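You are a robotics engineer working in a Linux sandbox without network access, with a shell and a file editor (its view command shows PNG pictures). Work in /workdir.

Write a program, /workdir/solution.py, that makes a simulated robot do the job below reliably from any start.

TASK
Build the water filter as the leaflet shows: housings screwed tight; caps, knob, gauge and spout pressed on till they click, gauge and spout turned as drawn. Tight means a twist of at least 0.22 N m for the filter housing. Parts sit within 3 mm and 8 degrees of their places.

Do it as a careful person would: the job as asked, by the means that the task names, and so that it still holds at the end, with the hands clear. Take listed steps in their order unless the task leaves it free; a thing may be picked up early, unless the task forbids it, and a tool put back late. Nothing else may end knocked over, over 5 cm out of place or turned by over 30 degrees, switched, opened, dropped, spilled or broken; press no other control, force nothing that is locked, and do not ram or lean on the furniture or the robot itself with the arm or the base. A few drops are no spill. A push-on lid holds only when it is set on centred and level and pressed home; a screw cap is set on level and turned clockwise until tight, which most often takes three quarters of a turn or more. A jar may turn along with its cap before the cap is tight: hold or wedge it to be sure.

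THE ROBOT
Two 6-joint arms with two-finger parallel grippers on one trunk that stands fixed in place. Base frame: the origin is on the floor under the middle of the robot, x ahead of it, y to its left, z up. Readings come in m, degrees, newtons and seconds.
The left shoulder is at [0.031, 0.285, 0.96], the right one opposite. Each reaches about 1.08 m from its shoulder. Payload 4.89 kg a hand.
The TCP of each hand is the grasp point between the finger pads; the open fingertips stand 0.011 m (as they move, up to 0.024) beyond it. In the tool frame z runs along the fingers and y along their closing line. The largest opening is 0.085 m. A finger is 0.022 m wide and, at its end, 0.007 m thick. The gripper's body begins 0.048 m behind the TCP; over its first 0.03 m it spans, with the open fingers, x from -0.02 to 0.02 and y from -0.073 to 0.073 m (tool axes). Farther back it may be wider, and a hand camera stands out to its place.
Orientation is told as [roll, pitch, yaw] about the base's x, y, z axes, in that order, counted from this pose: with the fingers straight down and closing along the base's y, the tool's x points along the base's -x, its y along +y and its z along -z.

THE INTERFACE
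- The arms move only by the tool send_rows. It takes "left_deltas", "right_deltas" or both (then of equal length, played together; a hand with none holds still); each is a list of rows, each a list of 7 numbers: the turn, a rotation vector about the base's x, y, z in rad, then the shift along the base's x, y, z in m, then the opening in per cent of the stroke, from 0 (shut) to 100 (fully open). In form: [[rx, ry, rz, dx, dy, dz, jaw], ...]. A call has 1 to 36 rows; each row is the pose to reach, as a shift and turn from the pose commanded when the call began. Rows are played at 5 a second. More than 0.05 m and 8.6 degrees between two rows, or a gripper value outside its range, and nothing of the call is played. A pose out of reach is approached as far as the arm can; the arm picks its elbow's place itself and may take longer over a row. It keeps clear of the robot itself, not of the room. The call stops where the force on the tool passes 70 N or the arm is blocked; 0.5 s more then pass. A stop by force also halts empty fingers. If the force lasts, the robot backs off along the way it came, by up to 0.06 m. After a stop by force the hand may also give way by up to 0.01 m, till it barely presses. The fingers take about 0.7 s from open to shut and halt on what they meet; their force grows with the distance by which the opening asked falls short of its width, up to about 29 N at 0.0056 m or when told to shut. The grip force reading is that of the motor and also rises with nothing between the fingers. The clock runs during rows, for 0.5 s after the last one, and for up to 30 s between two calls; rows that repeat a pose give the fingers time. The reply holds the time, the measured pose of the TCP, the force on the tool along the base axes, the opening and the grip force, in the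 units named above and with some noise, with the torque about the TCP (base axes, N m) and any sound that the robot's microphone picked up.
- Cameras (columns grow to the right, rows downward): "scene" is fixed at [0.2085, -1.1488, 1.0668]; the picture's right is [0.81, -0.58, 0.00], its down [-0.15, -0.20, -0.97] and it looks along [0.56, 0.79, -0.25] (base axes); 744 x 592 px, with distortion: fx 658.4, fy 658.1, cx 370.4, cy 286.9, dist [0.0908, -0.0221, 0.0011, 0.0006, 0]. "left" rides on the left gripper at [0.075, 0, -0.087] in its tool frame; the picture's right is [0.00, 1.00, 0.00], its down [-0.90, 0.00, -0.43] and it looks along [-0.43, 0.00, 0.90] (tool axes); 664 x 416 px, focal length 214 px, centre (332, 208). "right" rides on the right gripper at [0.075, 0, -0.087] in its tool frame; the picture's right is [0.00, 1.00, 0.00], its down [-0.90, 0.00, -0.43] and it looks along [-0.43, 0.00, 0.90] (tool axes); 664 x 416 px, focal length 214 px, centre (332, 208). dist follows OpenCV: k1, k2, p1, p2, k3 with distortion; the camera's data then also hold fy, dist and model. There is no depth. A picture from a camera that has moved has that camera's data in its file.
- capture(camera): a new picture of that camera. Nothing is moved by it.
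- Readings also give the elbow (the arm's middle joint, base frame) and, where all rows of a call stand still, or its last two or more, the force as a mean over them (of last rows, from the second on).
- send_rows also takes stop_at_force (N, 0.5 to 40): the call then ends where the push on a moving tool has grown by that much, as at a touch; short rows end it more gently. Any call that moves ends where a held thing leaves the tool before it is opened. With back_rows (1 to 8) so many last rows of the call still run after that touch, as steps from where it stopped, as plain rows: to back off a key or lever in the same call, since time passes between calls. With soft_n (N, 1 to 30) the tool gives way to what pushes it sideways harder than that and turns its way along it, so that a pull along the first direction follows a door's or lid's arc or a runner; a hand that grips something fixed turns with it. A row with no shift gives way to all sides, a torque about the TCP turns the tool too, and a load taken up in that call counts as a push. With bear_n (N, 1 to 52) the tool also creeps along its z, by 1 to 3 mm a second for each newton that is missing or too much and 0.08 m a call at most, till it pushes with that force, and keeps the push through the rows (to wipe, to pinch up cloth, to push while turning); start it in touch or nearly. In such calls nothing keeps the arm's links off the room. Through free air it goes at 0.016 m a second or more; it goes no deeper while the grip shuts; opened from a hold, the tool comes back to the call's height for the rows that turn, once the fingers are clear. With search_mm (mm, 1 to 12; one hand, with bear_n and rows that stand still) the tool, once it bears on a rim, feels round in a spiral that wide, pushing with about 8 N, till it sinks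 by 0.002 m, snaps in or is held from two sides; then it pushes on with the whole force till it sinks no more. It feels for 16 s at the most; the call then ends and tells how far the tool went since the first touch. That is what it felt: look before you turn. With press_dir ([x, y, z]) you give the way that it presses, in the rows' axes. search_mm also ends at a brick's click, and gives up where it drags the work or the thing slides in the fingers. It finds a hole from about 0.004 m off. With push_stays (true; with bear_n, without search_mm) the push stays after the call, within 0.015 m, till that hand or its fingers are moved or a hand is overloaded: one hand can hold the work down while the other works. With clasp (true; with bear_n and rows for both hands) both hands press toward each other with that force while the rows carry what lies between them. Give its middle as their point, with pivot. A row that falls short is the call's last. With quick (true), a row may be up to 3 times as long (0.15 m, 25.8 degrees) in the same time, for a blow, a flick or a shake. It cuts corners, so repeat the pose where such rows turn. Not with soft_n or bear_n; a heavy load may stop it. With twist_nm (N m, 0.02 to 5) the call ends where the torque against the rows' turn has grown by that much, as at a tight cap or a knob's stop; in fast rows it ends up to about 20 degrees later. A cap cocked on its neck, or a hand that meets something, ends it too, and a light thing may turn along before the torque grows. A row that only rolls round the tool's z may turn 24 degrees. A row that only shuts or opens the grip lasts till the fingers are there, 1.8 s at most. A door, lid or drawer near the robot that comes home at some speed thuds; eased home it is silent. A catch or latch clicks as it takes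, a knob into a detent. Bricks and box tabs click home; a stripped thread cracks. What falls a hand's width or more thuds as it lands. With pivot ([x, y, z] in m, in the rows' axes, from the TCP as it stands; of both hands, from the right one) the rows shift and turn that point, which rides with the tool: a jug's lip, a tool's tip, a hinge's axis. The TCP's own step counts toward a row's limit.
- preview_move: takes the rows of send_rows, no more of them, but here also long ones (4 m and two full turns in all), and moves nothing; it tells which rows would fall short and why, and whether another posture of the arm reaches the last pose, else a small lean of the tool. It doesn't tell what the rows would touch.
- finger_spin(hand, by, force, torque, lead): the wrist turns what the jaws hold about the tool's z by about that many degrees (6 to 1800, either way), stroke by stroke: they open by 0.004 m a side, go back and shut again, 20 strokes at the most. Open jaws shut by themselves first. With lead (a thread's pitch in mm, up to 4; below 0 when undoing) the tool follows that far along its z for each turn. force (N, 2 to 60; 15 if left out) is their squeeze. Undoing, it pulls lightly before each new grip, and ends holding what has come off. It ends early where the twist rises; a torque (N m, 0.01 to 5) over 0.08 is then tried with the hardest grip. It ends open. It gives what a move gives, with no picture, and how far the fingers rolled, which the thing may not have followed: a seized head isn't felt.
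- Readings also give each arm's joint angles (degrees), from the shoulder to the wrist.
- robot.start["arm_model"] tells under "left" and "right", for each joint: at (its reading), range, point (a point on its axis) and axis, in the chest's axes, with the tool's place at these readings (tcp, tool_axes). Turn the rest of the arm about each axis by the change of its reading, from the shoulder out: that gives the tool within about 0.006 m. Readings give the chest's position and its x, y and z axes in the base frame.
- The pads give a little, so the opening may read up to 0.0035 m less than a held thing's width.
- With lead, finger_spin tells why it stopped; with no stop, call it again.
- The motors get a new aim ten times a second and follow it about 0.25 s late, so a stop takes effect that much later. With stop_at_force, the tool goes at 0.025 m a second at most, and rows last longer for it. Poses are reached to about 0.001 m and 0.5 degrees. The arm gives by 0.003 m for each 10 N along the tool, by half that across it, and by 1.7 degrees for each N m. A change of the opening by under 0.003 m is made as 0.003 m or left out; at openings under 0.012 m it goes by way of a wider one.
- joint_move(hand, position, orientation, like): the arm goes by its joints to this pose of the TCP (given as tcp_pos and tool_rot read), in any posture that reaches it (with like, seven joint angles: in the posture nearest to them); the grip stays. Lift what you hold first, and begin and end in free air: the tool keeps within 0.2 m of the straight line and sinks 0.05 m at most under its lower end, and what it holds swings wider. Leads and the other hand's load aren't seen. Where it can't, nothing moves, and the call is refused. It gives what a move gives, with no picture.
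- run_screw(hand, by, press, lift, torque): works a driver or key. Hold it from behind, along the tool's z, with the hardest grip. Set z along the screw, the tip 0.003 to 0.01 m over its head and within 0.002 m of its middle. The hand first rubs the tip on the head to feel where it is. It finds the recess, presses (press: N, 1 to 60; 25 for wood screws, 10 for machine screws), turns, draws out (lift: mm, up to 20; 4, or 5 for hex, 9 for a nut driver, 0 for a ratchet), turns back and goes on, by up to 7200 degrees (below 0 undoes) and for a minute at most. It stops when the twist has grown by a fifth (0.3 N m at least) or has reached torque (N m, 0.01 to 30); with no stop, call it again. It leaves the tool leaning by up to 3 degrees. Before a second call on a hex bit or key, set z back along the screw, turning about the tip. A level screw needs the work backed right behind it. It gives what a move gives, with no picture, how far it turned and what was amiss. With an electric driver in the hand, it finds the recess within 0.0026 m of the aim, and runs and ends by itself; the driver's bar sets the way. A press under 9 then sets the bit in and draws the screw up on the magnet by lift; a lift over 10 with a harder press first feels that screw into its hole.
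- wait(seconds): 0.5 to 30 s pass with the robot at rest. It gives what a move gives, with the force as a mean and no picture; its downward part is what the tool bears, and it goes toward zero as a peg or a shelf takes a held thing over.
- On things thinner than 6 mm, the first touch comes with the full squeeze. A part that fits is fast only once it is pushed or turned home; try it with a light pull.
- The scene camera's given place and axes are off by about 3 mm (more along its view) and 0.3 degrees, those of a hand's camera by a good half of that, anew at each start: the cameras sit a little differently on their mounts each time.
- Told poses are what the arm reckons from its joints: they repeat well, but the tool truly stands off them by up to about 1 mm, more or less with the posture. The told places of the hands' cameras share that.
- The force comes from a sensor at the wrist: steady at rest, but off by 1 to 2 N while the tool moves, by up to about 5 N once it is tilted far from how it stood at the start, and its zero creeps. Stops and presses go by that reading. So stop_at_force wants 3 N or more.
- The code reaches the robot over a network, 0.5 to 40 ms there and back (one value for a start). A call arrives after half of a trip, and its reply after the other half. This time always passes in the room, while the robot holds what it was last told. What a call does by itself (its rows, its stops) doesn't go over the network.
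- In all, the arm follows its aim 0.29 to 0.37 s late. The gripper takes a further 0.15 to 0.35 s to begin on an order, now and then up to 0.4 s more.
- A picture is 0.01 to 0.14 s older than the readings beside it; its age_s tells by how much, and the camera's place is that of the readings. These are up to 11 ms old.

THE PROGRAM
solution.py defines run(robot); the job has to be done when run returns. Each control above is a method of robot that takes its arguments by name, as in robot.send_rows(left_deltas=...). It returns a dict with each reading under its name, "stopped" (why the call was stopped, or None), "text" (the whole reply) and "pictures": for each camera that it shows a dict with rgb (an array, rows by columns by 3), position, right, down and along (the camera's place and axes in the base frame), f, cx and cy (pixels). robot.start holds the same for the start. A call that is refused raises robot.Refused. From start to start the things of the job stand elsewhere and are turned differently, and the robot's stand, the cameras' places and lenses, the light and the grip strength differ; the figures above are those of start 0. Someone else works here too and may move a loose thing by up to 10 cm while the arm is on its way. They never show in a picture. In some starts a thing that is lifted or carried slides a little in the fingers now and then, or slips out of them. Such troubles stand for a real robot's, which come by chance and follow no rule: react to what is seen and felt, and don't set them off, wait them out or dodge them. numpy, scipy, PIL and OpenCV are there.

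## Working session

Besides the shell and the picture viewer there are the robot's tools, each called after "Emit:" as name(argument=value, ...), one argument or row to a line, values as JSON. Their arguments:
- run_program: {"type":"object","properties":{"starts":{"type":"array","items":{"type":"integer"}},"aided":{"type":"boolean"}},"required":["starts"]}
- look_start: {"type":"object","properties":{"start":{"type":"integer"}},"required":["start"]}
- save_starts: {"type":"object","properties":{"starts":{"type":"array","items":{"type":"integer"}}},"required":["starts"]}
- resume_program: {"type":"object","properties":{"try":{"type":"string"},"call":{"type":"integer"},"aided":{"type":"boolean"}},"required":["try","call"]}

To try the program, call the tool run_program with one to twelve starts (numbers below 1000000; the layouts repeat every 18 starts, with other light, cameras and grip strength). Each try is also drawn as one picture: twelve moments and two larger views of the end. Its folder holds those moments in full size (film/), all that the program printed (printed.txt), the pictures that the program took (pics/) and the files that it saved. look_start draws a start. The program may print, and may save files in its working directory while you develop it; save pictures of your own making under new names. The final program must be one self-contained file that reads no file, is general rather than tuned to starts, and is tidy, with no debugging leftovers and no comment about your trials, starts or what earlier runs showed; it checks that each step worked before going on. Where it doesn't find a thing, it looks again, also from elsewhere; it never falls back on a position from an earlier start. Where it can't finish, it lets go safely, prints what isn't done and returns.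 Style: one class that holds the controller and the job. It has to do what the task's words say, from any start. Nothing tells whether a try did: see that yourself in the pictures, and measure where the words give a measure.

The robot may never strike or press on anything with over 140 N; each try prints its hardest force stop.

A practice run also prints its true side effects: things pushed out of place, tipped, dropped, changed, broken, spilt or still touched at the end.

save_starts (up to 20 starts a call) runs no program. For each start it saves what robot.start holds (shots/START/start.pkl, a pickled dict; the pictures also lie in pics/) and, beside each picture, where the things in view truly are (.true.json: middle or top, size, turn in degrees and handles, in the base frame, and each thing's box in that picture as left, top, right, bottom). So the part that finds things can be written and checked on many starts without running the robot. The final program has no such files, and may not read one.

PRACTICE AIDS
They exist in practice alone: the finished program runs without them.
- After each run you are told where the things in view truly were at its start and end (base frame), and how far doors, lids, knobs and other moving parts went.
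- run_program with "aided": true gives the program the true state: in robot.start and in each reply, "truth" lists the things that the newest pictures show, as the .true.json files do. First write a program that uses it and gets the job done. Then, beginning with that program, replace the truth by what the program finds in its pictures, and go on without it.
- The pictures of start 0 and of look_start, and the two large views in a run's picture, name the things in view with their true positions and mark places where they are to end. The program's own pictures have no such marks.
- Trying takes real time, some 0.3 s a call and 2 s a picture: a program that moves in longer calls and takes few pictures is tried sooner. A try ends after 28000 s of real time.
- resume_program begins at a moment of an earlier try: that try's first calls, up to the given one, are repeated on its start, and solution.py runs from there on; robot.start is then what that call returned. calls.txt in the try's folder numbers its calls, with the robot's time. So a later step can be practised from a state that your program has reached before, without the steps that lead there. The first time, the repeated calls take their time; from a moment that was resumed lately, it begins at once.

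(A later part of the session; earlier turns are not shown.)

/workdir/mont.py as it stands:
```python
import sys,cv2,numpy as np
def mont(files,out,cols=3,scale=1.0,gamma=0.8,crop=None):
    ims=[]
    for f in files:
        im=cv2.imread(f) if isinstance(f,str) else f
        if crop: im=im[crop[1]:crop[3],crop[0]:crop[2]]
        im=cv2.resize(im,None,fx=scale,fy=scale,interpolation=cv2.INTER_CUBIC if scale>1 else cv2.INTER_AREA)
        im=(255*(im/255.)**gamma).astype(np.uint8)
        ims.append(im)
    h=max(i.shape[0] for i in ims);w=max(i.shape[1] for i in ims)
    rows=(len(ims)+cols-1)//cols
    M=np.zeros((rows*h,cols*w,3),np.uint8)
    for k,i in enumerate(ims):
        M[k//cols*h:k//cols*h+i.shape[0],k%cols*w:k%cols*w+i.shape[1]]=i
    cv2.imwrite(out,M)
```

View /workdir/v/a.png

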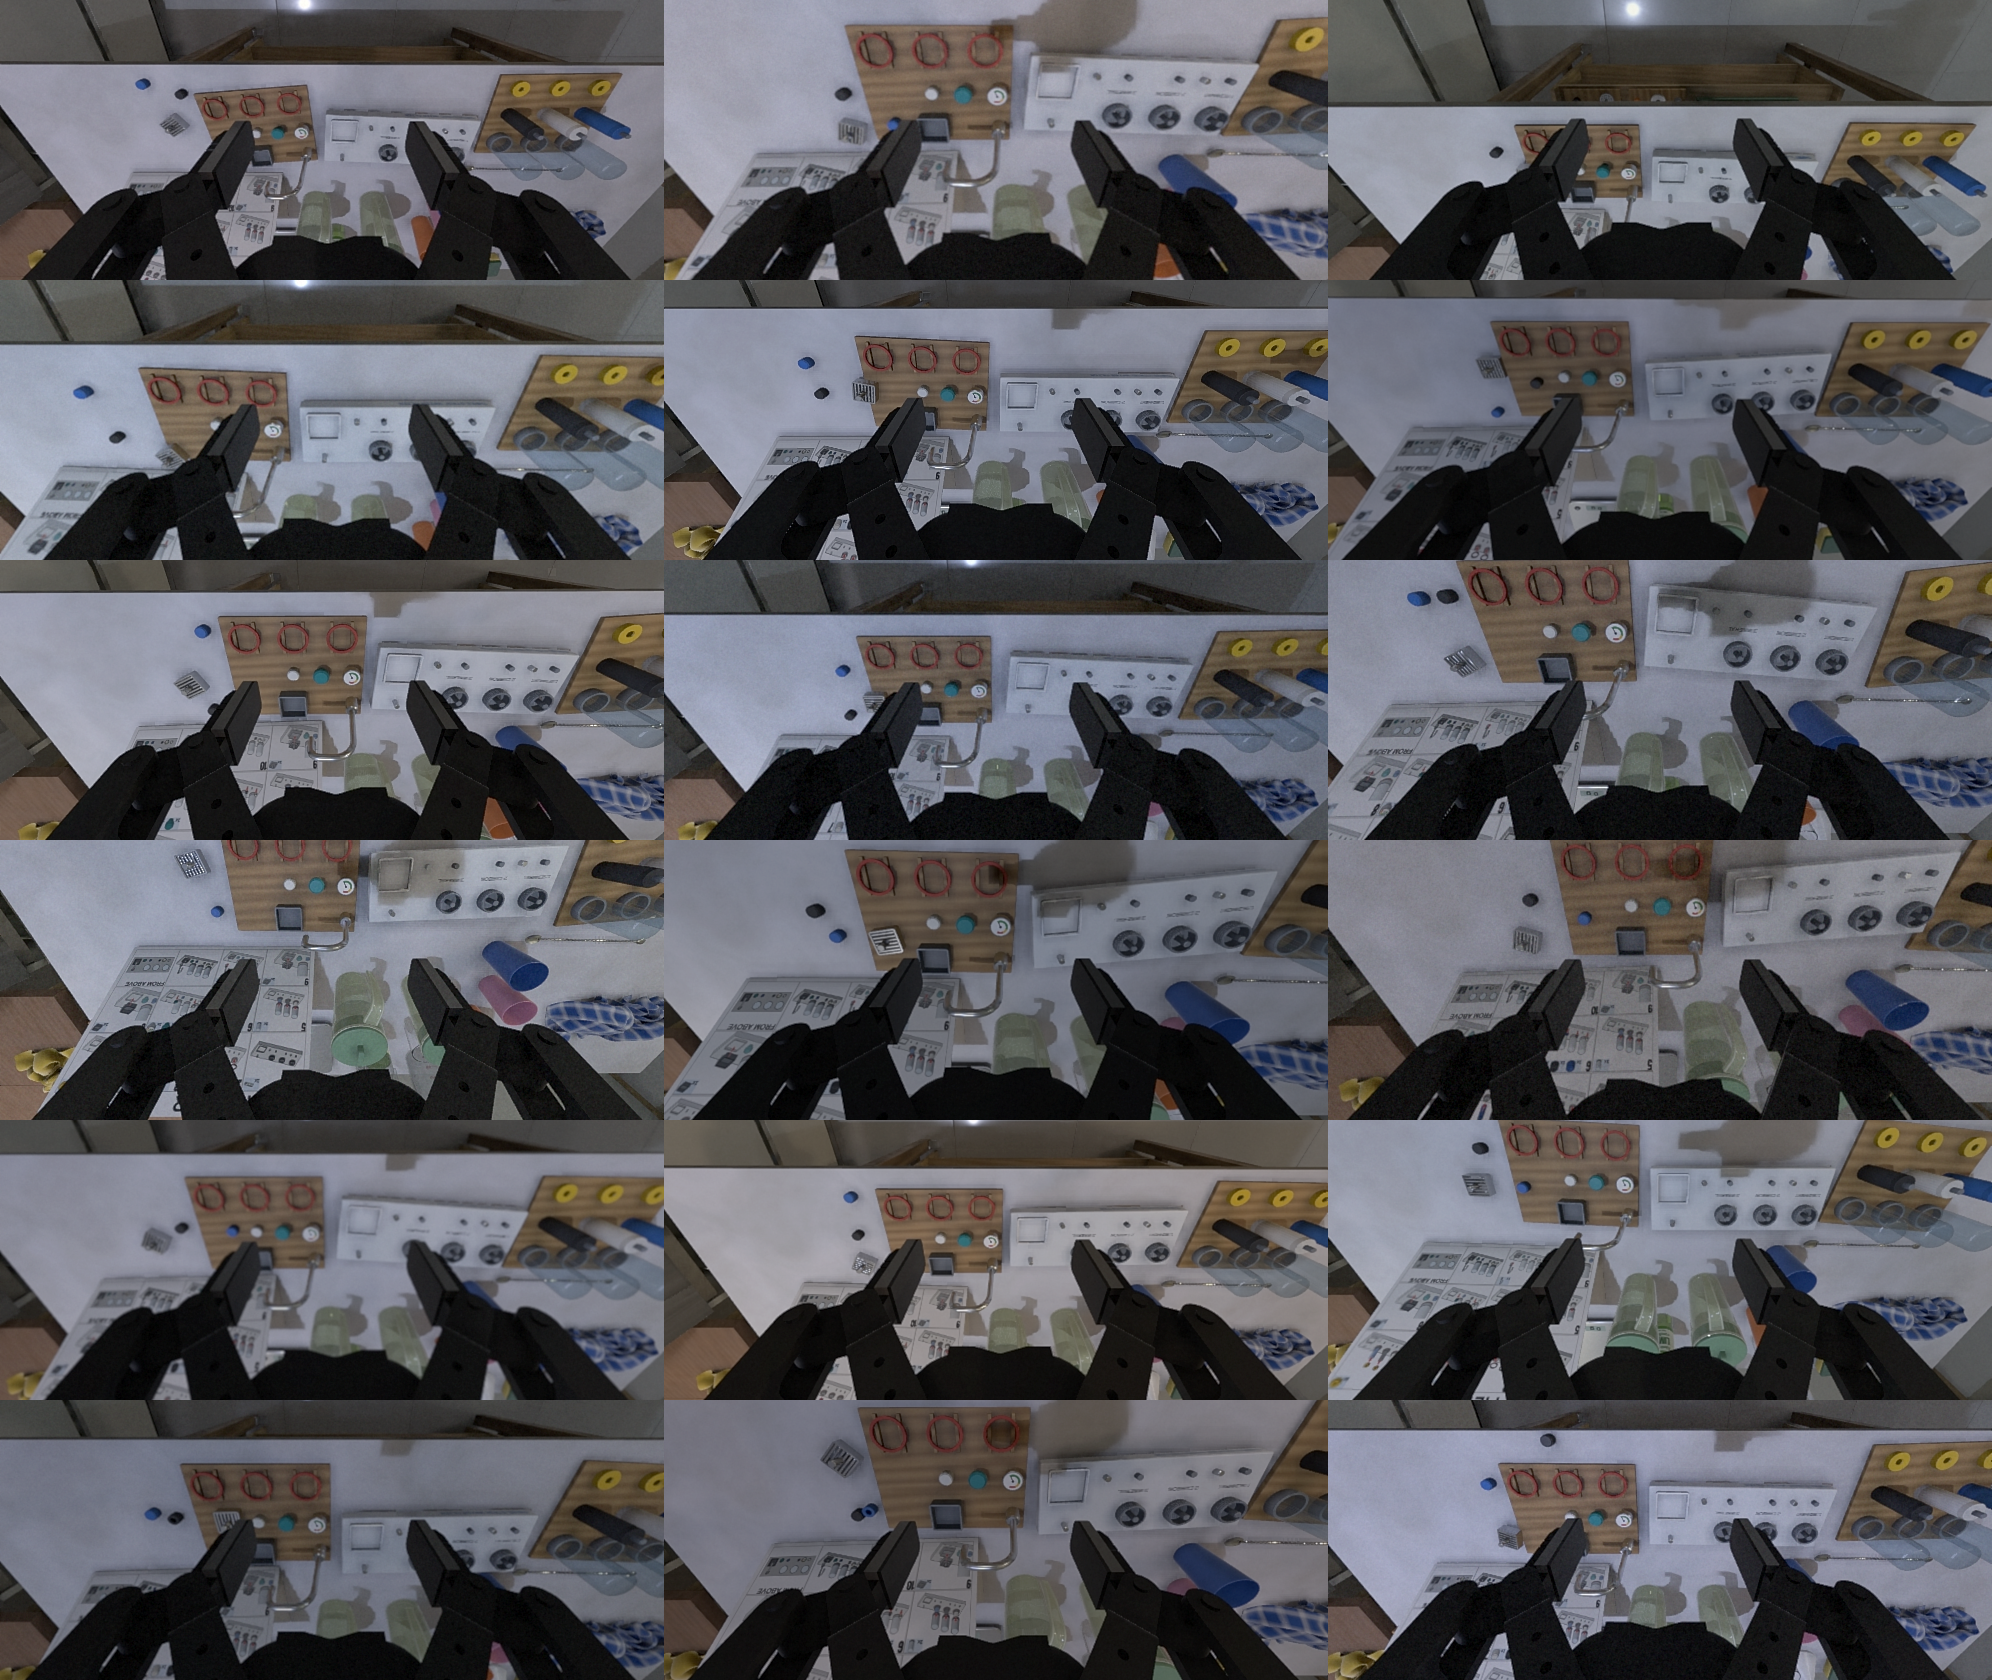

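```bash
cd /workdir; cat > geo.py <<'E'
import numpy as np,cv2,pickle,json
def ray(p,u,v):
    if 'dist' in p:
        K=np.array([[p['f'],0,p['cx']],[0,p['fy'],p['cy']],[0,0,1]])
        x,y=cv2.undistortPoints(np.array([[[u,v]]],float),K,np.array(p['dist'],float))[0,0]
    else: x,y=(u-p['cx'])/p['f'],(v-p['cy'])/p['f']
    d=np.array(p['along'])+x*np.array(p['right'])+y*np.array(p['down'])
    return np.array(p['position']),d/np.linalg.norm(d)
def onz(p,u,v,z):
    o,d=ray(p,u,v); return o+d*(z-o[2])/d[2]
def proj(p,X):
    X=np.atleast_2d(X)-np.array(p['position'])
    z=X@np.array(p['along']);x=X@np.array(p['right'])/z;y=X@np.array(p['down'])/z
    if 'dist' in p:
        k1,k2,p1,p2,k3=p['dist'];r=x*x+y*y;s=1+k1*r+k2*r*r+k3*r**3
        x,y=x*s+2*p1*x*y+p2*(r+2*x*x),y*s+p1*(r+2*y*y)+2*p2*x*y
    return np.c_[p['cx']+p['f']*x,p['cy']+p.get('fy',p['f'])*y]
def tri(obs):
    A=np.zeros((3,3));b=np.zeros(3)
    for p,u,v in obs:
        o,d=ray(p,u,v);M=np.eye(3)-np.outer(d,d);A+=M;b+=M@o
    return np.linalg.solve(A,b)
E
python3 -c "
from geo import *
d=pickle.load(open('shots/0/start.pkl','rb'));s=d['pictures']['scene']
print(onz(s,445,345,.71),onz(s,700,440,.71))
for z in (.9,.92,.95,.97): print(onz(s,513,172,z))
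"; python3 -c "
from mont import *
mont([f'shots/{i}/pics/000_scene.png' for i in (0,)],'v/a.png',1,4,crop=(430,160,744,450))"
```

```text
[ 0.89152321 -0.39872657  0.71      ] [ 0.91313201 -0.80006542  0.71      ]
[1.76214523 0.27417242 0.9       ]
[1.57585684 0.10355223 0.92      ]
[ 1.29642424 -0.15237806  0.95      ]
[ 1.11013584 -0.32299826  0.97      ]
```

View /workdir/v/a.png

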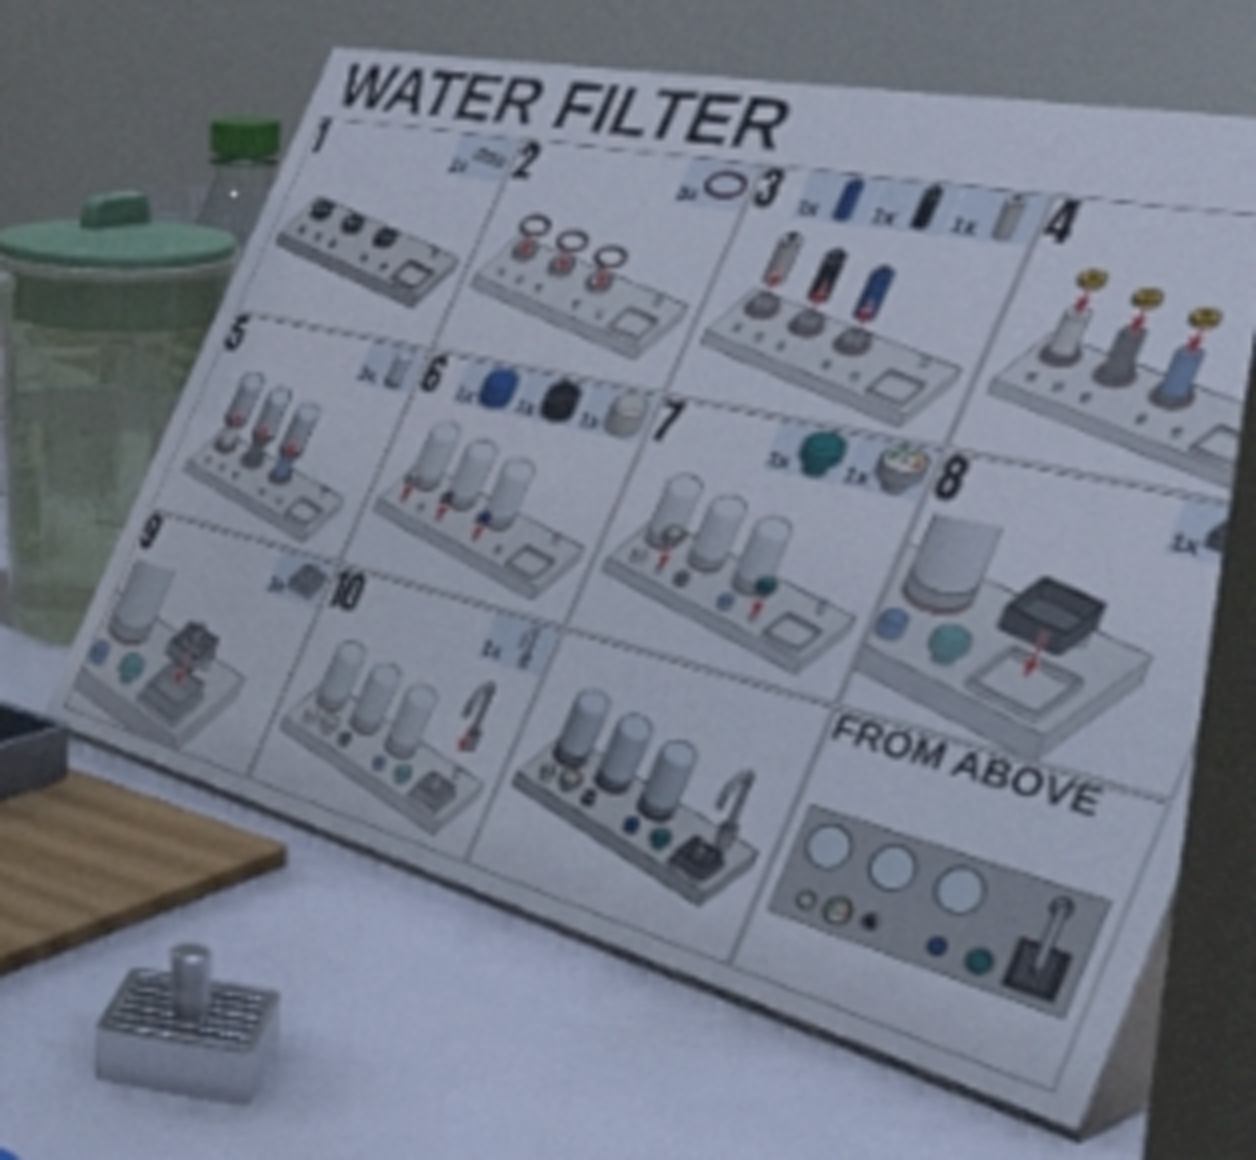

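Emit:
look_start(
  start=15,
)

```text
time: 0.0
left_tcp_pos: [0.5999, 0.1431, 0.9609]
left_tool_rot: [0.0, 0.0, -0.1]
left_force: [0.0, 0.0, 0.0]
left_wrist_torque: [0.0, 0.0, 0.0]
left_gripper_width: 0.0853
left_grip_force: 0.0
left_joint angles: [14.4, 18.4, 0.0, 95.8, 114.2, 90.0, 14.3]
left_elbow: [0.188, 0.38, 1.363]
right_tcp_pos: [0.5224, -0.3586, 0.9806]
right_tool_rot: [0.0, 0.0, 0.0]
right_force: [0.0, 0.0, 0.0]
right_wrist_torque: [0.0, 0.0, 0.0]
right_gripper_width: 0.0853
right_grip_force: 0.0
right_joint angles: [-9.1, -1.3, 0.0, 115.8, 114.5, 90.0, -9.1]
right_elbow: [0.0509, -0.412, 1.3851]
chest position: [0.0001, -0.0, 0.9599]
chest axes: [[1.0, 0.0, 0.0], [0.0, 1.0, 0.0], [0.0, 0.0, 1.0]]
pictures: runs/002_start15/pics/000_scene.png, runs/002_start15/pics/000_right.png, runs/002_start15/pics/000_left.png
```

```bash
cd /workdir; cat > devbase.py <<'E'
import numpy as np, pickle, time
from scipy.spatial.transform import Rotation as Rot
R0=np.diag([-1.,1,-1])
def RPY(r=0,p=0,y=0): return Rot.from_euler('xyz',[r,p,y],degrees=True).as_matrix()@R0
class Dev:
    def __init__(s,robot):
        s.r=robot; s.last=robot.start; s.n=0
        s.p={};s.R={};s.jaw={}
        for h in('left','right'):
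            s.sync(h); s.jaw[h]=min(100,s.last[h+'_gripper_width']/.085*100)
    def sync(s,h):
        s.p[h]=np.array(s.last[h+'_tcp_pos']); s.R[h]=RPY(*s.last[h+'_tool_rot'])
    def rows(s,h,p,R,jaw,step=.04,astep=8,hold=0):
        d=p-s.p[h]; rv=Rot.from_matrix(R@s.R[h].T).as_rotvec()
        n=max(1,int(np.ceil(max(np.linalg.norm(d)/step,np.degrees(np.linalg.norm(rv))/astep))))
        return [[*(rv*k/n),*(d*k/n),jaw] for k in list(range(1,n+1))+[n]*hold]
    def go(s,h,p=None,R=None,jaw=None,step=.04,astep=8,hold=0,quiet=True,**kw):
        p=s.p[h] if p is None else np.array(p,float); R=s.R[h] if R is None else R
        jaw=s.jaw[h] if jaw is None else jaw
        rows=s.rows(h,p,R,jaw,step,astep,hold)
        if len(rows)>36:
            rv=Rot.from_matrix(R@s.R[h].T).as_rotvec()
            s.go(h,(p+s.p[h])/2,Rot.from_rotvec(rv/2).as_matrix()@s.R[h],jaw,step,astep,**kw)
            return s.go(h,p,R,jaw,step,astep,hold,quiet,**kw)
        s.last=s.r.send_rows(**{h+'_deltas':[[float(x) for x in r] for r in rows]},**kw)
        s.p[h]=p;s.R[h]=R;s.jaw[h]=jaw
        if s.last['stopped'] or kw: s.sync(h)
        if not quiet or s.last['stopped']: s.show(h,'go %s %s'%(np.round(p,4),kw))
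        return s.last
    def show(s,h,tag=''):
        L=s.last
        extra=[l for l in L['text'].split('\n') if not l.startswith(('left_','right_','chest','time','pictures'))]
        print(tag,'| t',L.get('time'),'p',L[h+'_tcp_pos'],'r',L[h+'_tool_rot'],'F',L[h+'_force'],'T',L[h+'_wrist_torque'],'w',L[h+'_gripper_width'],L[h+'_grip_force'],'|',L['stopped'],extra)
    def pic(s,c,name=None):
        r=s.r.capture(camera=c); p=r['pictures'][c]
        p['truth']=r.get('truth')
        if name: pickle.dump(p,open(name+'.pkl','wb'))
        return p
E
cat > e1.py <<'E'
def run(robot):
    d=Dev(robot)
    print(robot.start.get('truth'))
    CAM=np.array([.075,0,-.087])
    R=RPY(0,-35,3)
    n=np.array([-.87,-.045,.5]);up=np.array([.5,.026,.866])
    d.go('right',[.7,-.5,1.0],R)
    t=time.time()
    print(d.last.keys(), d.last['pictures'].keys())
    print(d.last['text'])
    for hgt,ys in((.21,(-.45,-.55,-.65,-.75)),(.13,(-.75,-.65,-.55,-.45)),(.06,(-.47,-.6,-.75))):
        for y in ys:
            c=np.array([.8915+(-.3987-y)*.054,y,.71])+up*hgt+n*(.17 if hgt>.1 else .2)
            if hgt<.1: c[2]+=.03
            d.go('right',c-R@CAM,R)
            d.show('right')
            d.pic('right','leaf_%d_%d'%(hgt*100,-y*100))
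    d.pic('scene','sc')
    print(d.r.capture(camera='right')['text'])
E
cat devbase.py e1.py > solution.py
```

```text
(no output)
```

Emit:
run_program(
  starts=[0],
  aided=true,
)

```text
start 0: the program ran to its end; ended at 21 s after 25 calls; force stops 0; side effects: none; picture: runs/003_start0/film.png
truly, at the start (base frame, m): water filter base middle [0.767, -0.091, 0.736], turned -93.0 degrees; seal ring middle [0.681, -0.522, 0.728], turned 5.0 degrees; sediment cartridge middle [0.695, 0.246, 0.764], turned -179.0 degrees; centring ring middle [0.626, 0.331, 0.724], turned -179.0 degrees; seal ring middle [0.674, -0.436, 0.728], turned 5.0 degrees; carbon cartridge middle [0.697, 0.16, 0.764], turned -179.0 degrees; centring ring middle [0.627, 0.245, 0.724], turned -179.0 degrees; seal ring middle [0.667, -0.35, 0.728], turned 5.0 degrees; mineral cartridge middle [0.694, 0.332, 0.764], turned -179.0 degrees; centring ring middle [0.629, 0.159, 0.724], turned -179.0 degrees; drip tray middle [0.818, -0.434, 0.73], turned 5.0 degrees; drip grid middle [0.732, -0.636, 0.727], turned -147.0 degrees; filter housing middle [0.774, 0.333, 0.771], turned -179.0 degrees; drain cap middle [0.746, -0.435, 0.727], turned 5.0 degrees; filter housing middle [0.775, 0.247, 0.771], turned -179.0 degrees; drain cap middle [0.647, -0.594, 0.719], turned -175.0 degrees
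truly, at the end (base frame, m): water filter base middle [0.767, -0.091, 0.736], turned -93.0 degrees; seal ring middle [0.681, -0.522, 0.728], turned 5.0 degrees; sediment cartridge middle [0.695, 0.246, 0.764], turned -179.0 degrees; centring ring middle [0.626, 0.331, 0.724], turned -179.0 degrees; seal ring middle [0.674, -0.436, 0.728], turned 5.0 degrees; carbon cartridge middle [0.697, 0.16, 0.764], turned -179.0 degrees; centring ring middle [0.627, 0.245, 0.724], turned -179.0 degrees; seal ring middle [0.667, -0.35, 0.728], turned 5.0 degrees; mineral cartridge middle [0.694, 0.332, 0.764], turned -179.0 degrees; centring ring middle [0.629, 0.159, 0.724], turned -179.0 degrees; drip tray middle [0.818, -0.434, 0.73], turned 5.0 degrees; drip grid middle [0.732, -0.636, 0.727], turned -147.0 degrees; filter housing middle [0.774, 0.333, 0.771], turned -179.0 degrees; drain cap middle [0.746, -0.435, 0.727], turned 5.0 degrees; filter housing middle [0.775, 0.247, 0.771], turned -179.0 degrees; drain cap middle [0.647, -0.594, 0.719], turned -175.0 degrees
]
right_force: [0.0, 0.7, -0.8]
right_wrist_torque: [-0.12, -0.04, -0.07]
right_gripper_width: 0.0851
right_grip_force: 0.1
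right_joint angles: [-25.1, 12.0, 0.0, 114.0, 157.6, 74.3, -23.7]
right_elbow: [0.143, -0.4511, 1.376]
right joints allow a turn about the tool's z of: [190.0, -150.0]
chest position: [-0.0, -0.0003, 0.9601]
chest axes: [[1.0, 0.0, -0.0001], [0.0, 1.0, 0.0001], [0.0001, -0.0001, 1.0]]
 | t 5.6 p [0.9618, -0.4468, 0.9484] r [0.1, -35.1, 3.0] F [-0.3, 0.3, -0.5] T [-0.07, -0.06, -0.05] w 0.0851 0.0 | None ["right joints allow a turn about the tool's z of: [180.0, -160.0]"]
 | t 7.9 p [0.9681, -0.5451, 0.9487] r [0.0, -35.1, 3.0] F [0.2, 0.7, -0.9] T [-0.11, -0.05, -0.08] w 0.0851 0.2 | None ["right joints allow a turn about the tool's z of: [190.0, -150.0]"]
 | t 9.2 p [0.9741, -0.6457, 0.9487] r [0.1, -35.1, 3.0] F [0.0, 1.1, -1.4] T [-0.12, -0.09, -0.11] w 0.0851 0.0 | None ["right joints allow a turn about the tool's z of: [200.0, -150.0]"]
 | t 10.6 p [0.9788, -0.745, 0.9486] r [0.1, -35.0, 3.0] F [0.0, 0.6, -1.1] T [-0.08, -0.05, -0.08] w 0.0851 0.0 | None ["right joints allow a turn about the tool's z of: [200.0, -140.0]"]
 | t 11.9 p [0.9392, -0.7471, 0.8793] r [0.0, -35.2, 3.0] F [0.1, 0.5, -0.9] T [-0.07, -0.04, -0.07] w 0.0851 0.1 | None ["right joints allow a turn about the tool's z of: [200.0, -140.0]"]
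 | t 14.2 p [0.9333, -0.6485, 0.8792] r [0.0, -35.1, 3.0] F [0.2, 0.4, -1.2] T [-0.05, -0.06, -0.06] w 0.0851 0.1 | None ["right joints allow a turn about the tool's z of: [200.0, -150.0]"]
 | t 15.5 p [0.9279, -0.5483, 0.8794] r [0.0, -35.1, 3.0] F [0.2, -0.2, -1.5] T [0.03, -0.1, 0.01] w 0.0851 0.2 | None ["right joints allow a turn about the tool's z of: [190.0, -150.0]"]
 | t 16.9 p [0.9225, -0.4479, 0.8792] r [0.0, -35.1, 3.0] F [0.7, 0.2, -1.4] T [-0.04, -0.03, -0.01] w 0.0851 0.0 | None ["right joints allow a turn about the tool's z of: [180.0, -160.0]"]
 | t 18.1 p [0.8628, -0.4723, 0.8636] r [0.0, -35.3, 3.0] F [-0.2, 0.1, -1.3] T [-0.01, -0.08, -0.03] w 0.0851 0.0 | None ["right joints allow a turn about the tool's z of: [190.0, -150.0]"]
 | t 19.6 p [0.8693, -0.6014, 0.8634] r [0.1, -35.1, 3.0] F [0.4, 1.2, -1.1] T [-0.17, -0.01, -0.14] w 0.0851 0.1 | None ["right joints allow a turn about the tool's z of: [200.0, -150.0]"]
 | t 21.3 p [0.878, -0.7516, 0.8639] r [0.1, -35.1, 3.0] F [0.1, 0.8, -1.0] T [-0.11, -0.05, -0.1] w 0.0851 0.1 | None ["right joints allow a turn about the tool's z of: [210.0, -140.0]"]
taken
```

```bash
cd /workdir; ls runs/003_start0 runs/003_start0/pics; head -c 5000 runs/003_start0/printed.txt | cut -c1-600; cat runs/003_start0/calls.txt | head -5; python3 -c "
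from mont import *
import pickle
L=[cv2.cvtColor(pickle.load(open(f'runs/003_start0/leaf_{n}.pkl','rb'))['rgb'][::-1,::-1].copy(),cv2.COLOR_RGB2BGR) for n in ('21_45','21_55','21_65','21_75')]
mont(L,'v/a.png',2,2.6,crop=(150,110,520,390))
L=[cv2.cvtColor(pickle.load(open(f'runs/003_start0/leaf_{n}.pkl','rb'))['rgb'][::-1,::-1].copy(),cv2.COLOR_RGB2BGR) for n in ('13_45','13_55','13_65','13_75')]
mont(L,'v/b.png',2,2.6,crop=(150,110,520,416))
"
```

```text
runs/003_start0:
calls.txt
film
film.png
leaf_13_45.pkl
leaf_13_55.pkl
leaf_13_65.pkl
leaf_13_75.pkl
leaf_21_45.pkl
leaf_21_55.pkl
leaf_21_65.pkl
leaf_21_75.pkl
leaf_6_47.pkl
leaf_6_60.pkl
leaf_6_75.pkl
pics
printed.txt
sc.pkl
solution.py

runs/003_start0/pics:
000_left.json
000_left.png
000_right.json
000_right.png
000_scene.json
000_scene.png
004_right.json
004_right.png
006_right.json
006_right.png
008_right.json
008_right.png
010_right.json
010_right.png
013_right.json
013_right.png
015_right.json
015_right.png
017_right.json
017_right.png
020_right.json
020_right.png
022_right.json
022_right.png
024_right.json
024_right.png
026_right.json
026_right.png
027_scene.json
027_scene.png
028_right.json
028_right.png
[{'name': 'water filter base', 'centre': [0.767, -0.091, 0.736], 'size': [0.36, 0.14, 0.052], 'yaw': -93.0, 'tilt': 0, 'foot_top_z': [0.71, 0.762]}, {'name': 'seal ring', 'centre': [0.681, -0.522, 0.728], 'size': [0.055, 0.055, 0.005], 'yaw': 5.0, 'tilt': 0, 'foot_top_z': [0.726, 0.731]}, {'name': 'sediment cartridge', 'centre': [0.695, 0.246, 0.764], 'size': [0.033, 0.033, 0.09], 'yaw': -179.0, 'tilt': 0, 'foot_top_z': [0.719, 0.809]}, {'name': 'centring ring', 'centre': [0.626, 0.331, 0.724], 'size': [0.036, 0.036, 0.01], 'yaw': -179.0, 'tilt': 0, 'foot_top_z': [0.719, 0.729]}, {'name': 'sea
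dict_keys(['stopped', 'text', 'time', 'left_tcp_pos', 'left_tool_rot', 'left_force', 'left_wrist_torque', 'left_gripper_width', 'left_grip_force', 'left_joint angles', 'left_elbow', 'right_tcp_pos', 'right_tool_rot', 'right_force', 'right_wrist_torque', 'right_gripper_width', 'right_grip_force', 'right_joint angles', 'right_elbow', "right joints allow a turn about the tool's z of", 'chest position', 'chest axes', 'truth', 'pictures']) dict_keys([])
time: 2.5
left_tcp_pos: [0.5307, 0.1829, 1.0225]
left_tool_rot: [0.1, 0.1, -0.1]
left_force: [0.4, -0.3, 0.0]
left_wrist_torque: [0.05, 0.05, 0.0]
left_gripper_width: 0.0851
left_grip_force: 0.2
left_joint angles: [12.0, 4.9, 0.0, 102.7, 107.5, 90.0, 11.9]
left_elbow: [0.0941, 0.4061, 1.3832]
right_tcp_pos: [0.6996, -0.4999, 0.9996]
right_tool_rot: [0.0, -34.9, 3.1]
right_force: [0.0, 0.7, -0.8]
right_wrist_torque: [-0.12, -0.04, -0.07]
right_gripper_width: 0.0851
right_grip_force: 0.1
right_joint angles: [-25.1, 12.0, 0.0, 114.0, 157.6, 74.3, -23.7]
right_elbow: [0.143, -0.4511, 1.376]
right joints allow a turn about the tool's z of: [190.0, -150.0]
chest position: [-0.0, -0.0003, 0.9601]
chest axes: [[1.0, 0.0, -0.0001], [0.0, 1.0, 0.0001], [0.0001, -0.0001, 1.0]]
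 | t 5.6 p [0.9618, -0.4468, 0.9484] r [0.1, -35.1, 3.0] F [-0.3, 0.3, -0.5] T [-0.07, -0.06, -0.05] w 0.0851 0.0 | None ["right joints allow a turn about the tool's z of: [180.0, -160.0]"]
 | t 7.9 p [0.9681, -0.5451, 0.9487] r [0.0, -35.1, 3.0] F [0.2, 0.7, -0.9] T [-0.11, -0.05, -0.08] w 0.0851 0.2 | None ["right joints allow a turn about the tool's z of: [190.0, -150.0]"]
 | t 9.2 p [0.9741, -0.6457, 0.9487] r [0.1, -35.1, 3.0] F [0.0, 1.1, -1.4] T [-0.12, -0.09, -0.11] w 0.0851 0.0 | None ["right joints allow a turn about the tool's z of: [200.0, -150.0]"]
 | t 10.6 p [0.9788, -0.745, 0.9486] r [0.1, -35.0, 3.0] F [0.0, 0.6, -1.1] T [-0.08, -0.05, -0.08] w 0.0851 0.0 | None ["right joints allow a turn about the tool's z of: [200.0, -140.0]"]
 | t 11.9 p [0.9392, -0.7471, 0.8793] r [0.0, -35.2, 3.0] F [0.1, 0.5, -0.9] T [-0.07, -0.04, -0.07] w 0.0851 0.1 | None ["right joints allow a turn about the tool's z of: [200.0, -140.0]"]
 | t 14.2 p [0.9333, -0.6485, 0.8792] r [0.0, -35.1, 3.0] F [0.2, 0.4, -1.2] T [-0.05, -0.06, -0.06] w 0.0851 0.1 | None ["right joints allow a turn about the tool's z of: [200.0, -150.0]"]
 | t 15.5 p [0.9279, -0.5483, 0.8794] r [0.0, -35.1, 3.0] F [0.2, -0.2, -1.5] T [0.03, -0.1, 0.01] w 0.0851 0.2 | None ["right joints allow a turn about the tool's z of: [190.0, -150.0]"]
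 | t 16.9 p [0.9225, -0.4479, 0.8792] r [0.0, -35.1, 3.0] F [0.7, 0.2, -1.4] T [-0.04, -0.03, -0.01] w 0.0851 0.0 | None ["r
1 2.5 s send_rows
2 5.6 s send_rows
3 5.6 s capture
4 7.9 s send_rows
5 7.9 s capture
```

View /workdir/v/a.png

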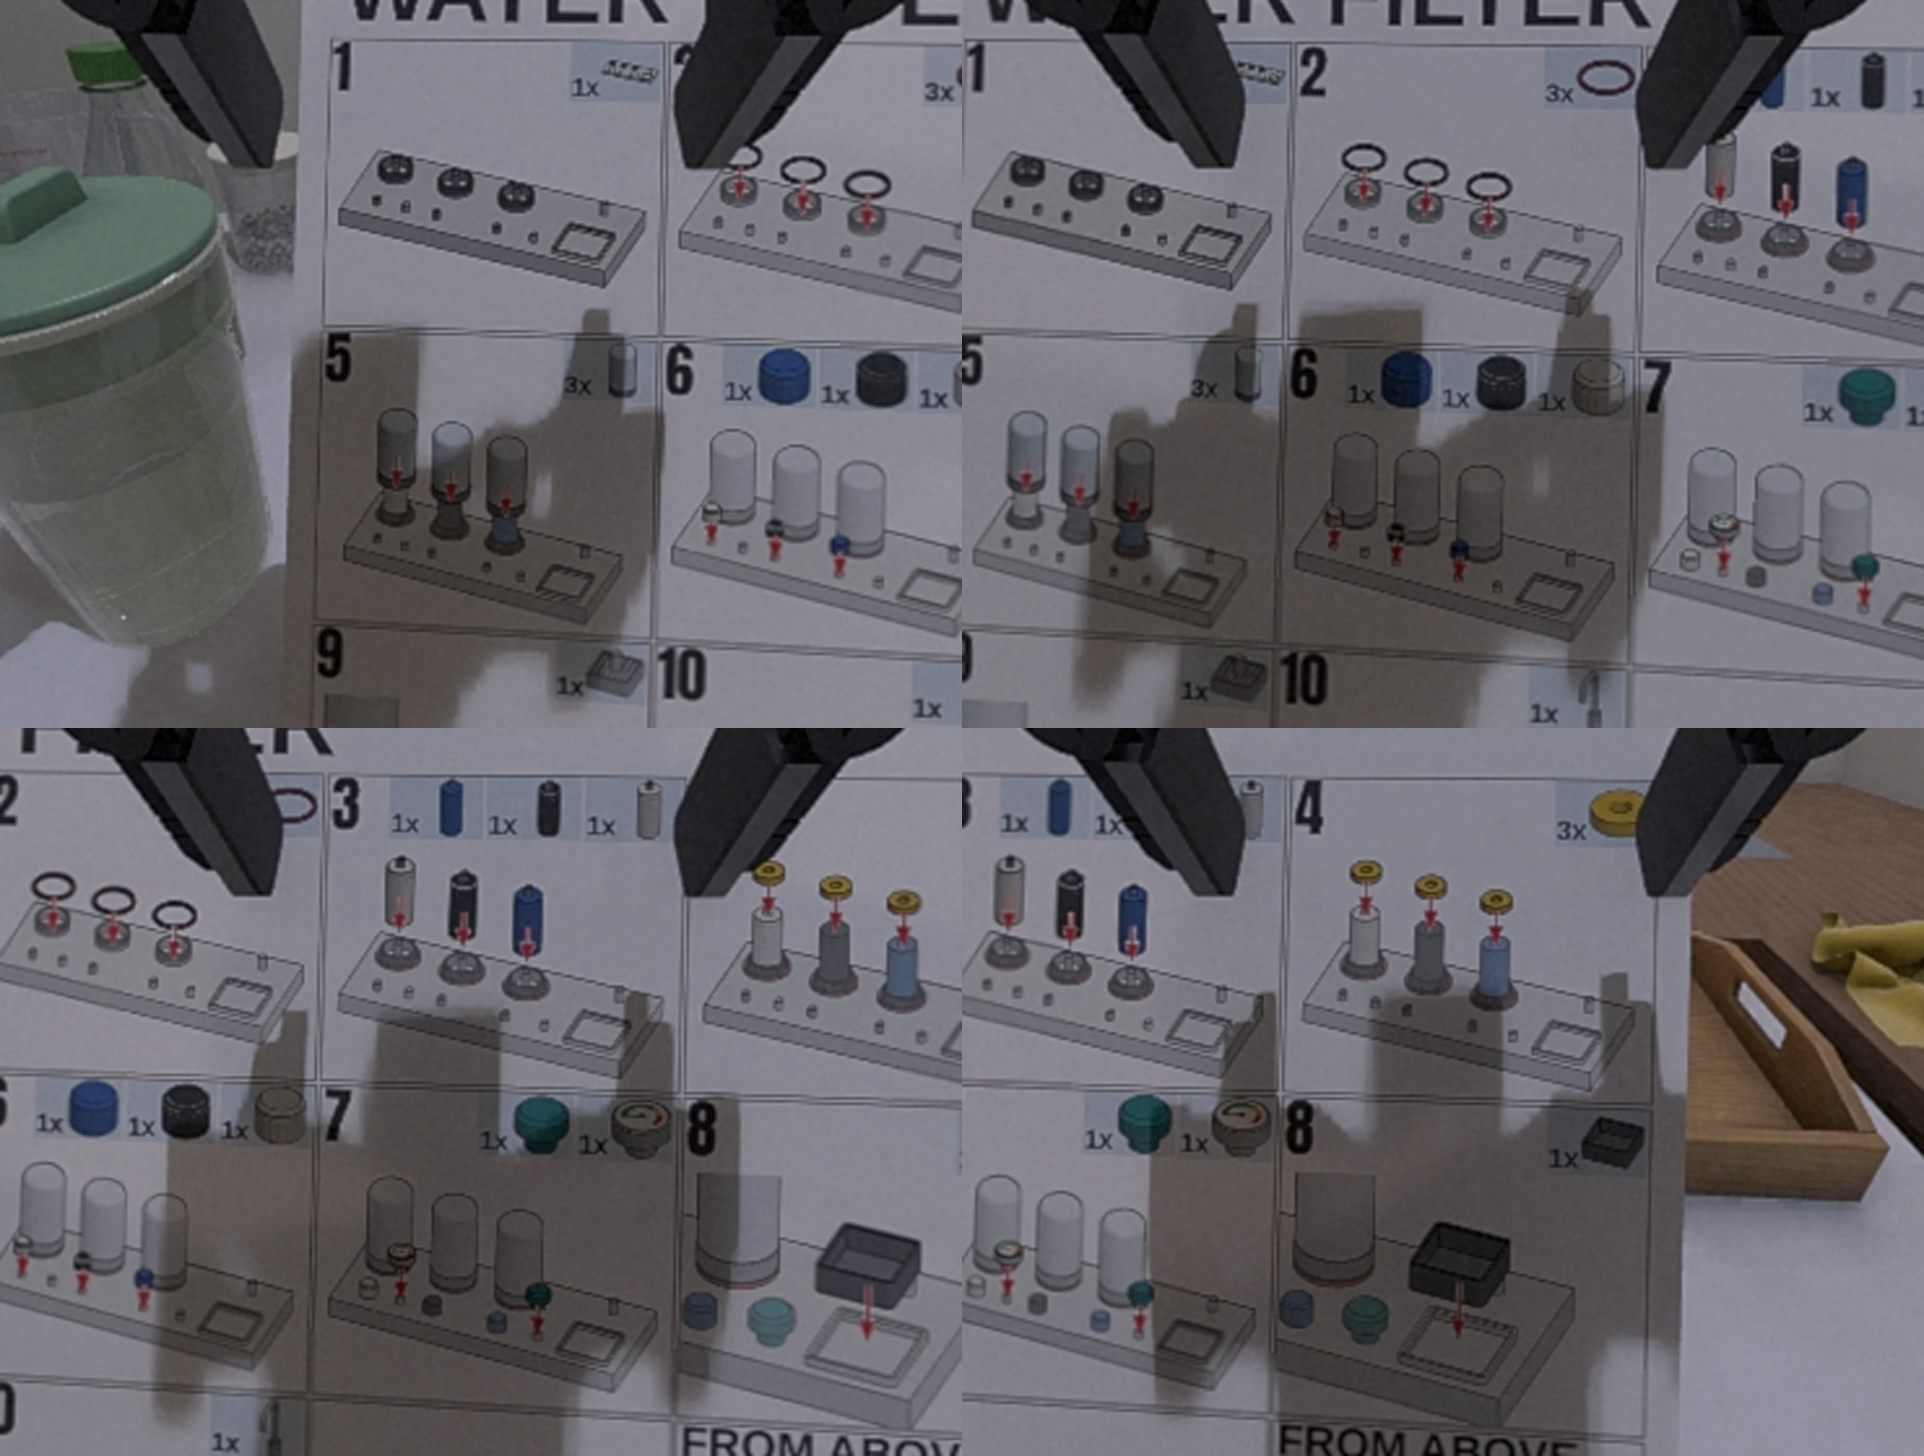

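View /workdir/v/b.png

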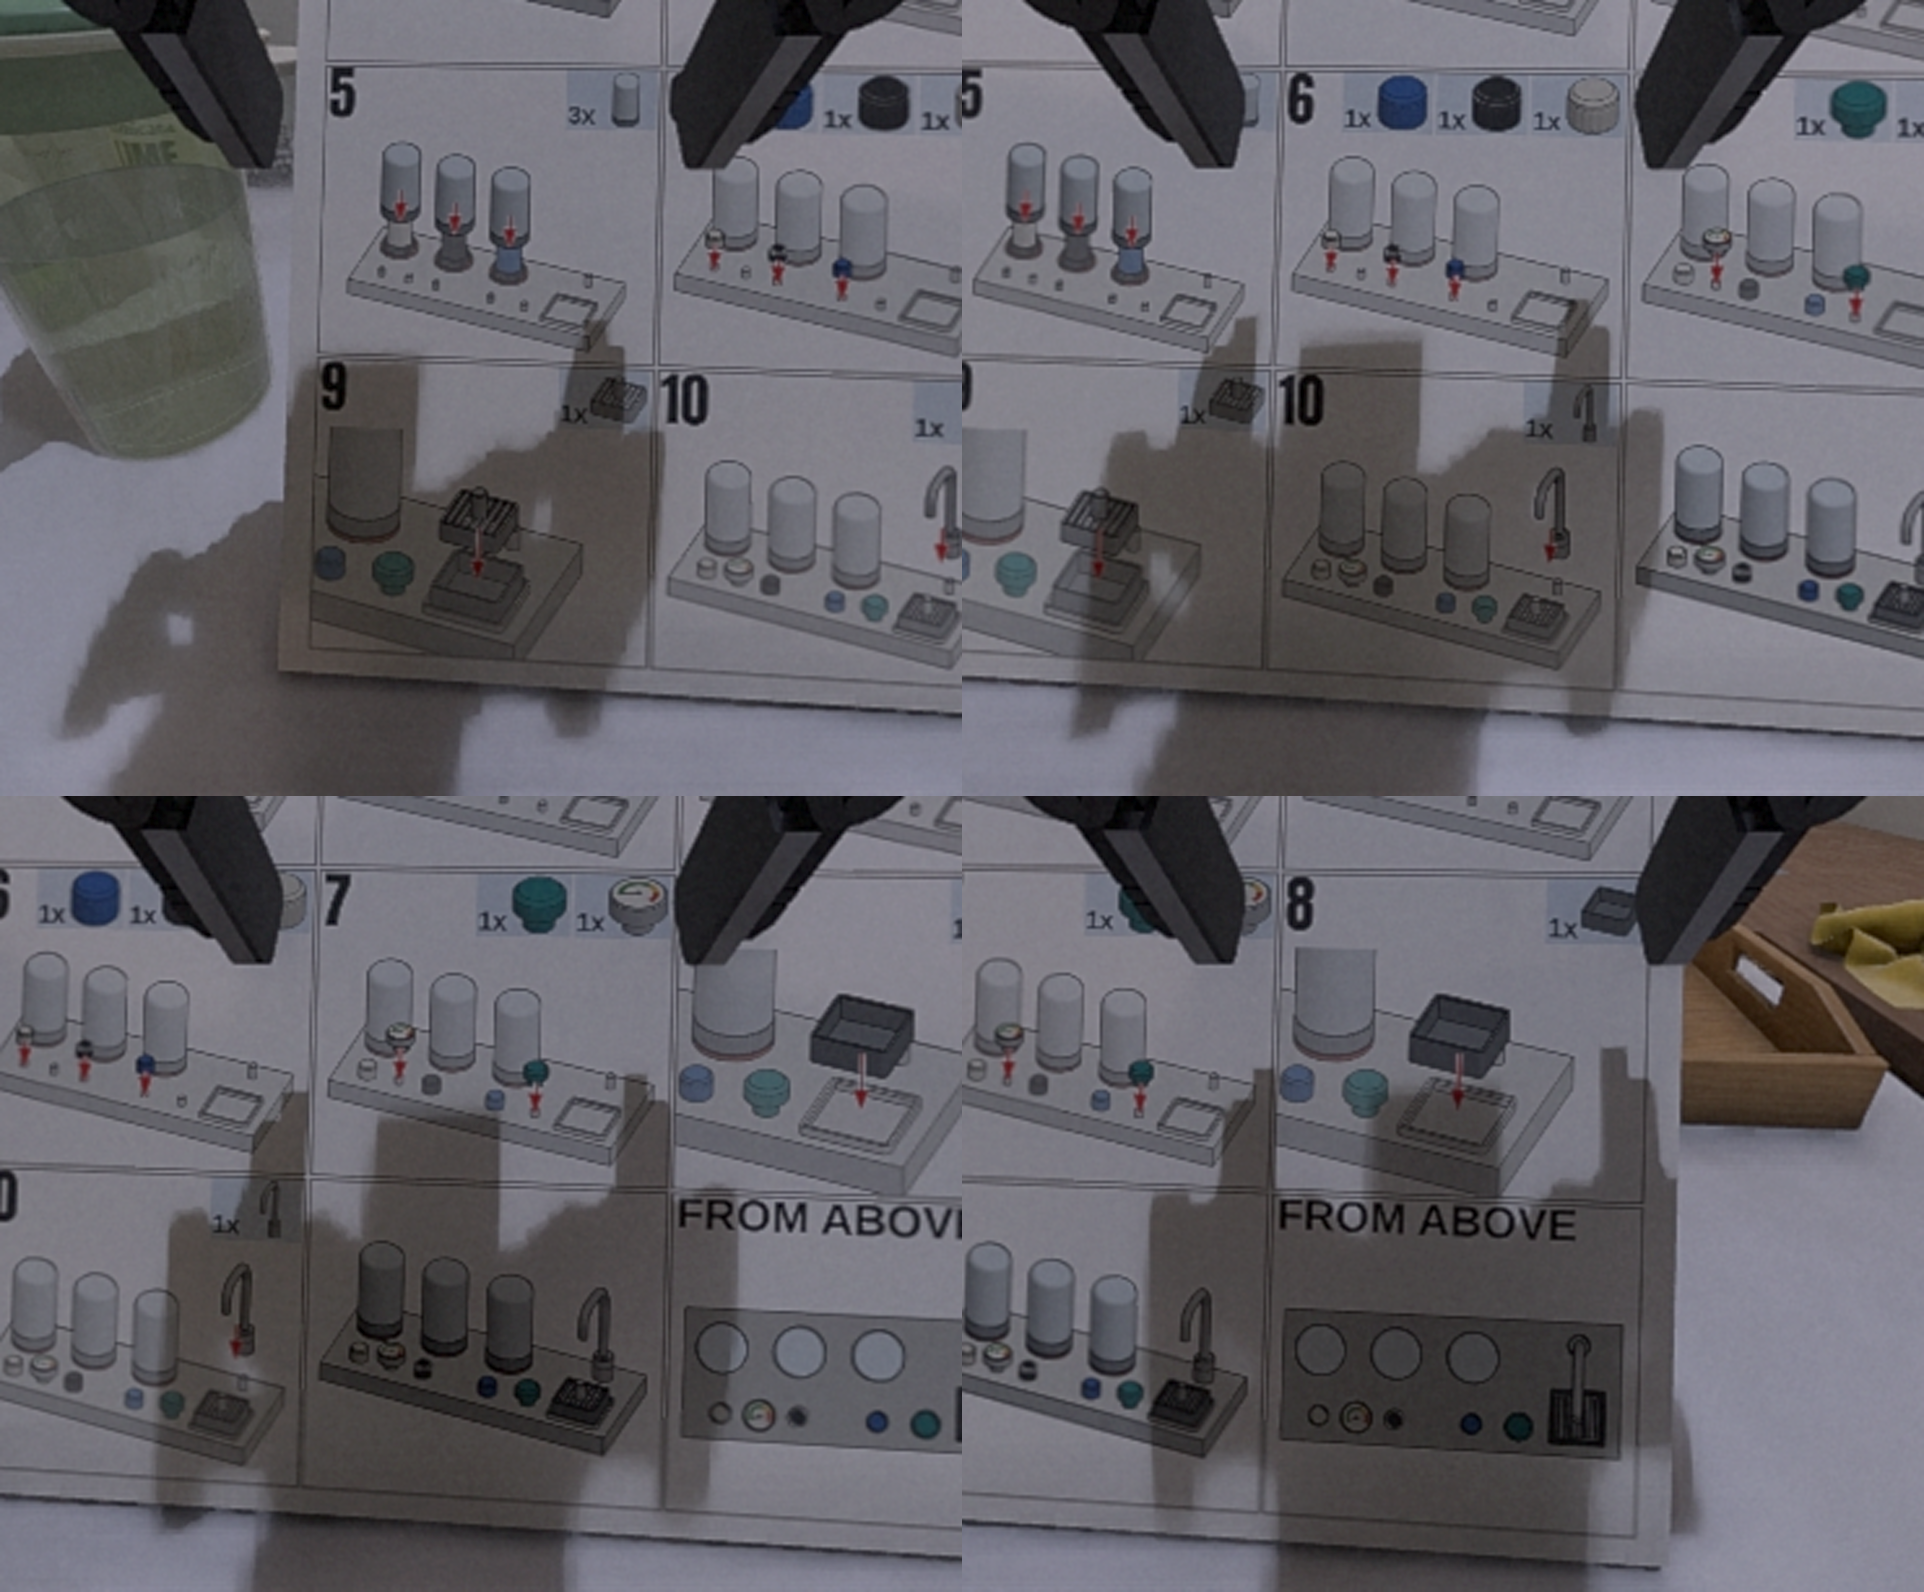

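```bash
cd /workdir; cat > e1.py <<'E'
def run(robot):
    d=Dev(robot)
    CAM=np.array([.075,0,-.087])
    R=RPY(0,-35,3)
    n=np.array([-.87,-.045,.5]);up=np.array([.5,.026,.866])
    d.go('right',[.7,-.5,1.0],R)
    for hgt,y,dist in ((.07,-.715,.15),(.155,-.68,.145)):
        c=np.array([.8915+(-.3987-y)*.054,y,.71])+up*hgt+n*dist
        d.go('right',c-R@CAM,R)
        d.pic('right','leaf_%d_%d'%(hgt*100,-y*100))
    d.go('right',[.7,-.55,.9],RPY())
    R=RPY()
    V=[('grid',[.732,-.636,.775]),('cap',[.647,-.594,.76]),('seal1',[.674,-.436,.76]),('seal2',[.667,-.35,.76]),('small',[.73,-.40,.79]),('gauge',[.735,-.35,.775]),('tray',[.80,-.45,.79])]
    for nm,p in V:
        d.go('right',[p[0],p[1],.82],R);d.go('right',p,R);d.pic('right','r_'+nm);d.go('right',[p[0],p[1],.82],R)
    d.go('right',[.68,-.40,.92],R);d.pic('right','r_board')
    d.go('right',[.66,-.36,.80],RPY(0,-45,0));d.pic('right','r_spout')
    d.go('right',[.66,-.36,.92],R)
    for i,y in enumerate((-.23,-.14,-.05,.03)):
        d.go('right',[.73,y,.85],R)
        d.go('right',[.73,y,.80],R);d.pic('right','b_f%d'%i)
        d.go('right',[.80,y,.80],R);d.pic('right','b_b%d'%i)
    d.go('right',[.76,-.09,.95],R);d.pic('right','b_all')
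    d.go('right',[.66,-.09,.85],RPY(0,-45,0));d.go('right',[.68,-.09,.78],RPY(0,-45,0));d.pic('right','b_side')
    d.go('right',[.6,-.3,.95],R)
    d.go('left',[.66,.245,.90],R);d.pic('left','l_all')
    d.go('left',[.61,.245,.85],R);d.go('left',[.61,.245,.77],R);d.pic('left','l_ring')
    d.go('left',[.61,.245,.87],R);d.go('left',[.70,.245,.85],R);d.pic('left','l_cart')
    d.go('left',[.775,.245,.86],R);d.pic('left','l_hous')
    d.go('left',[.6,.245,.9],R);d.go('left',[.63,.2,.80],RPY(0,-50,0));d.pic('left','l_side')
    d.go('left',[.6,.245,.9],R)
E
cat devbase.py e1.py > solution.py
```

```text
(no output)
```

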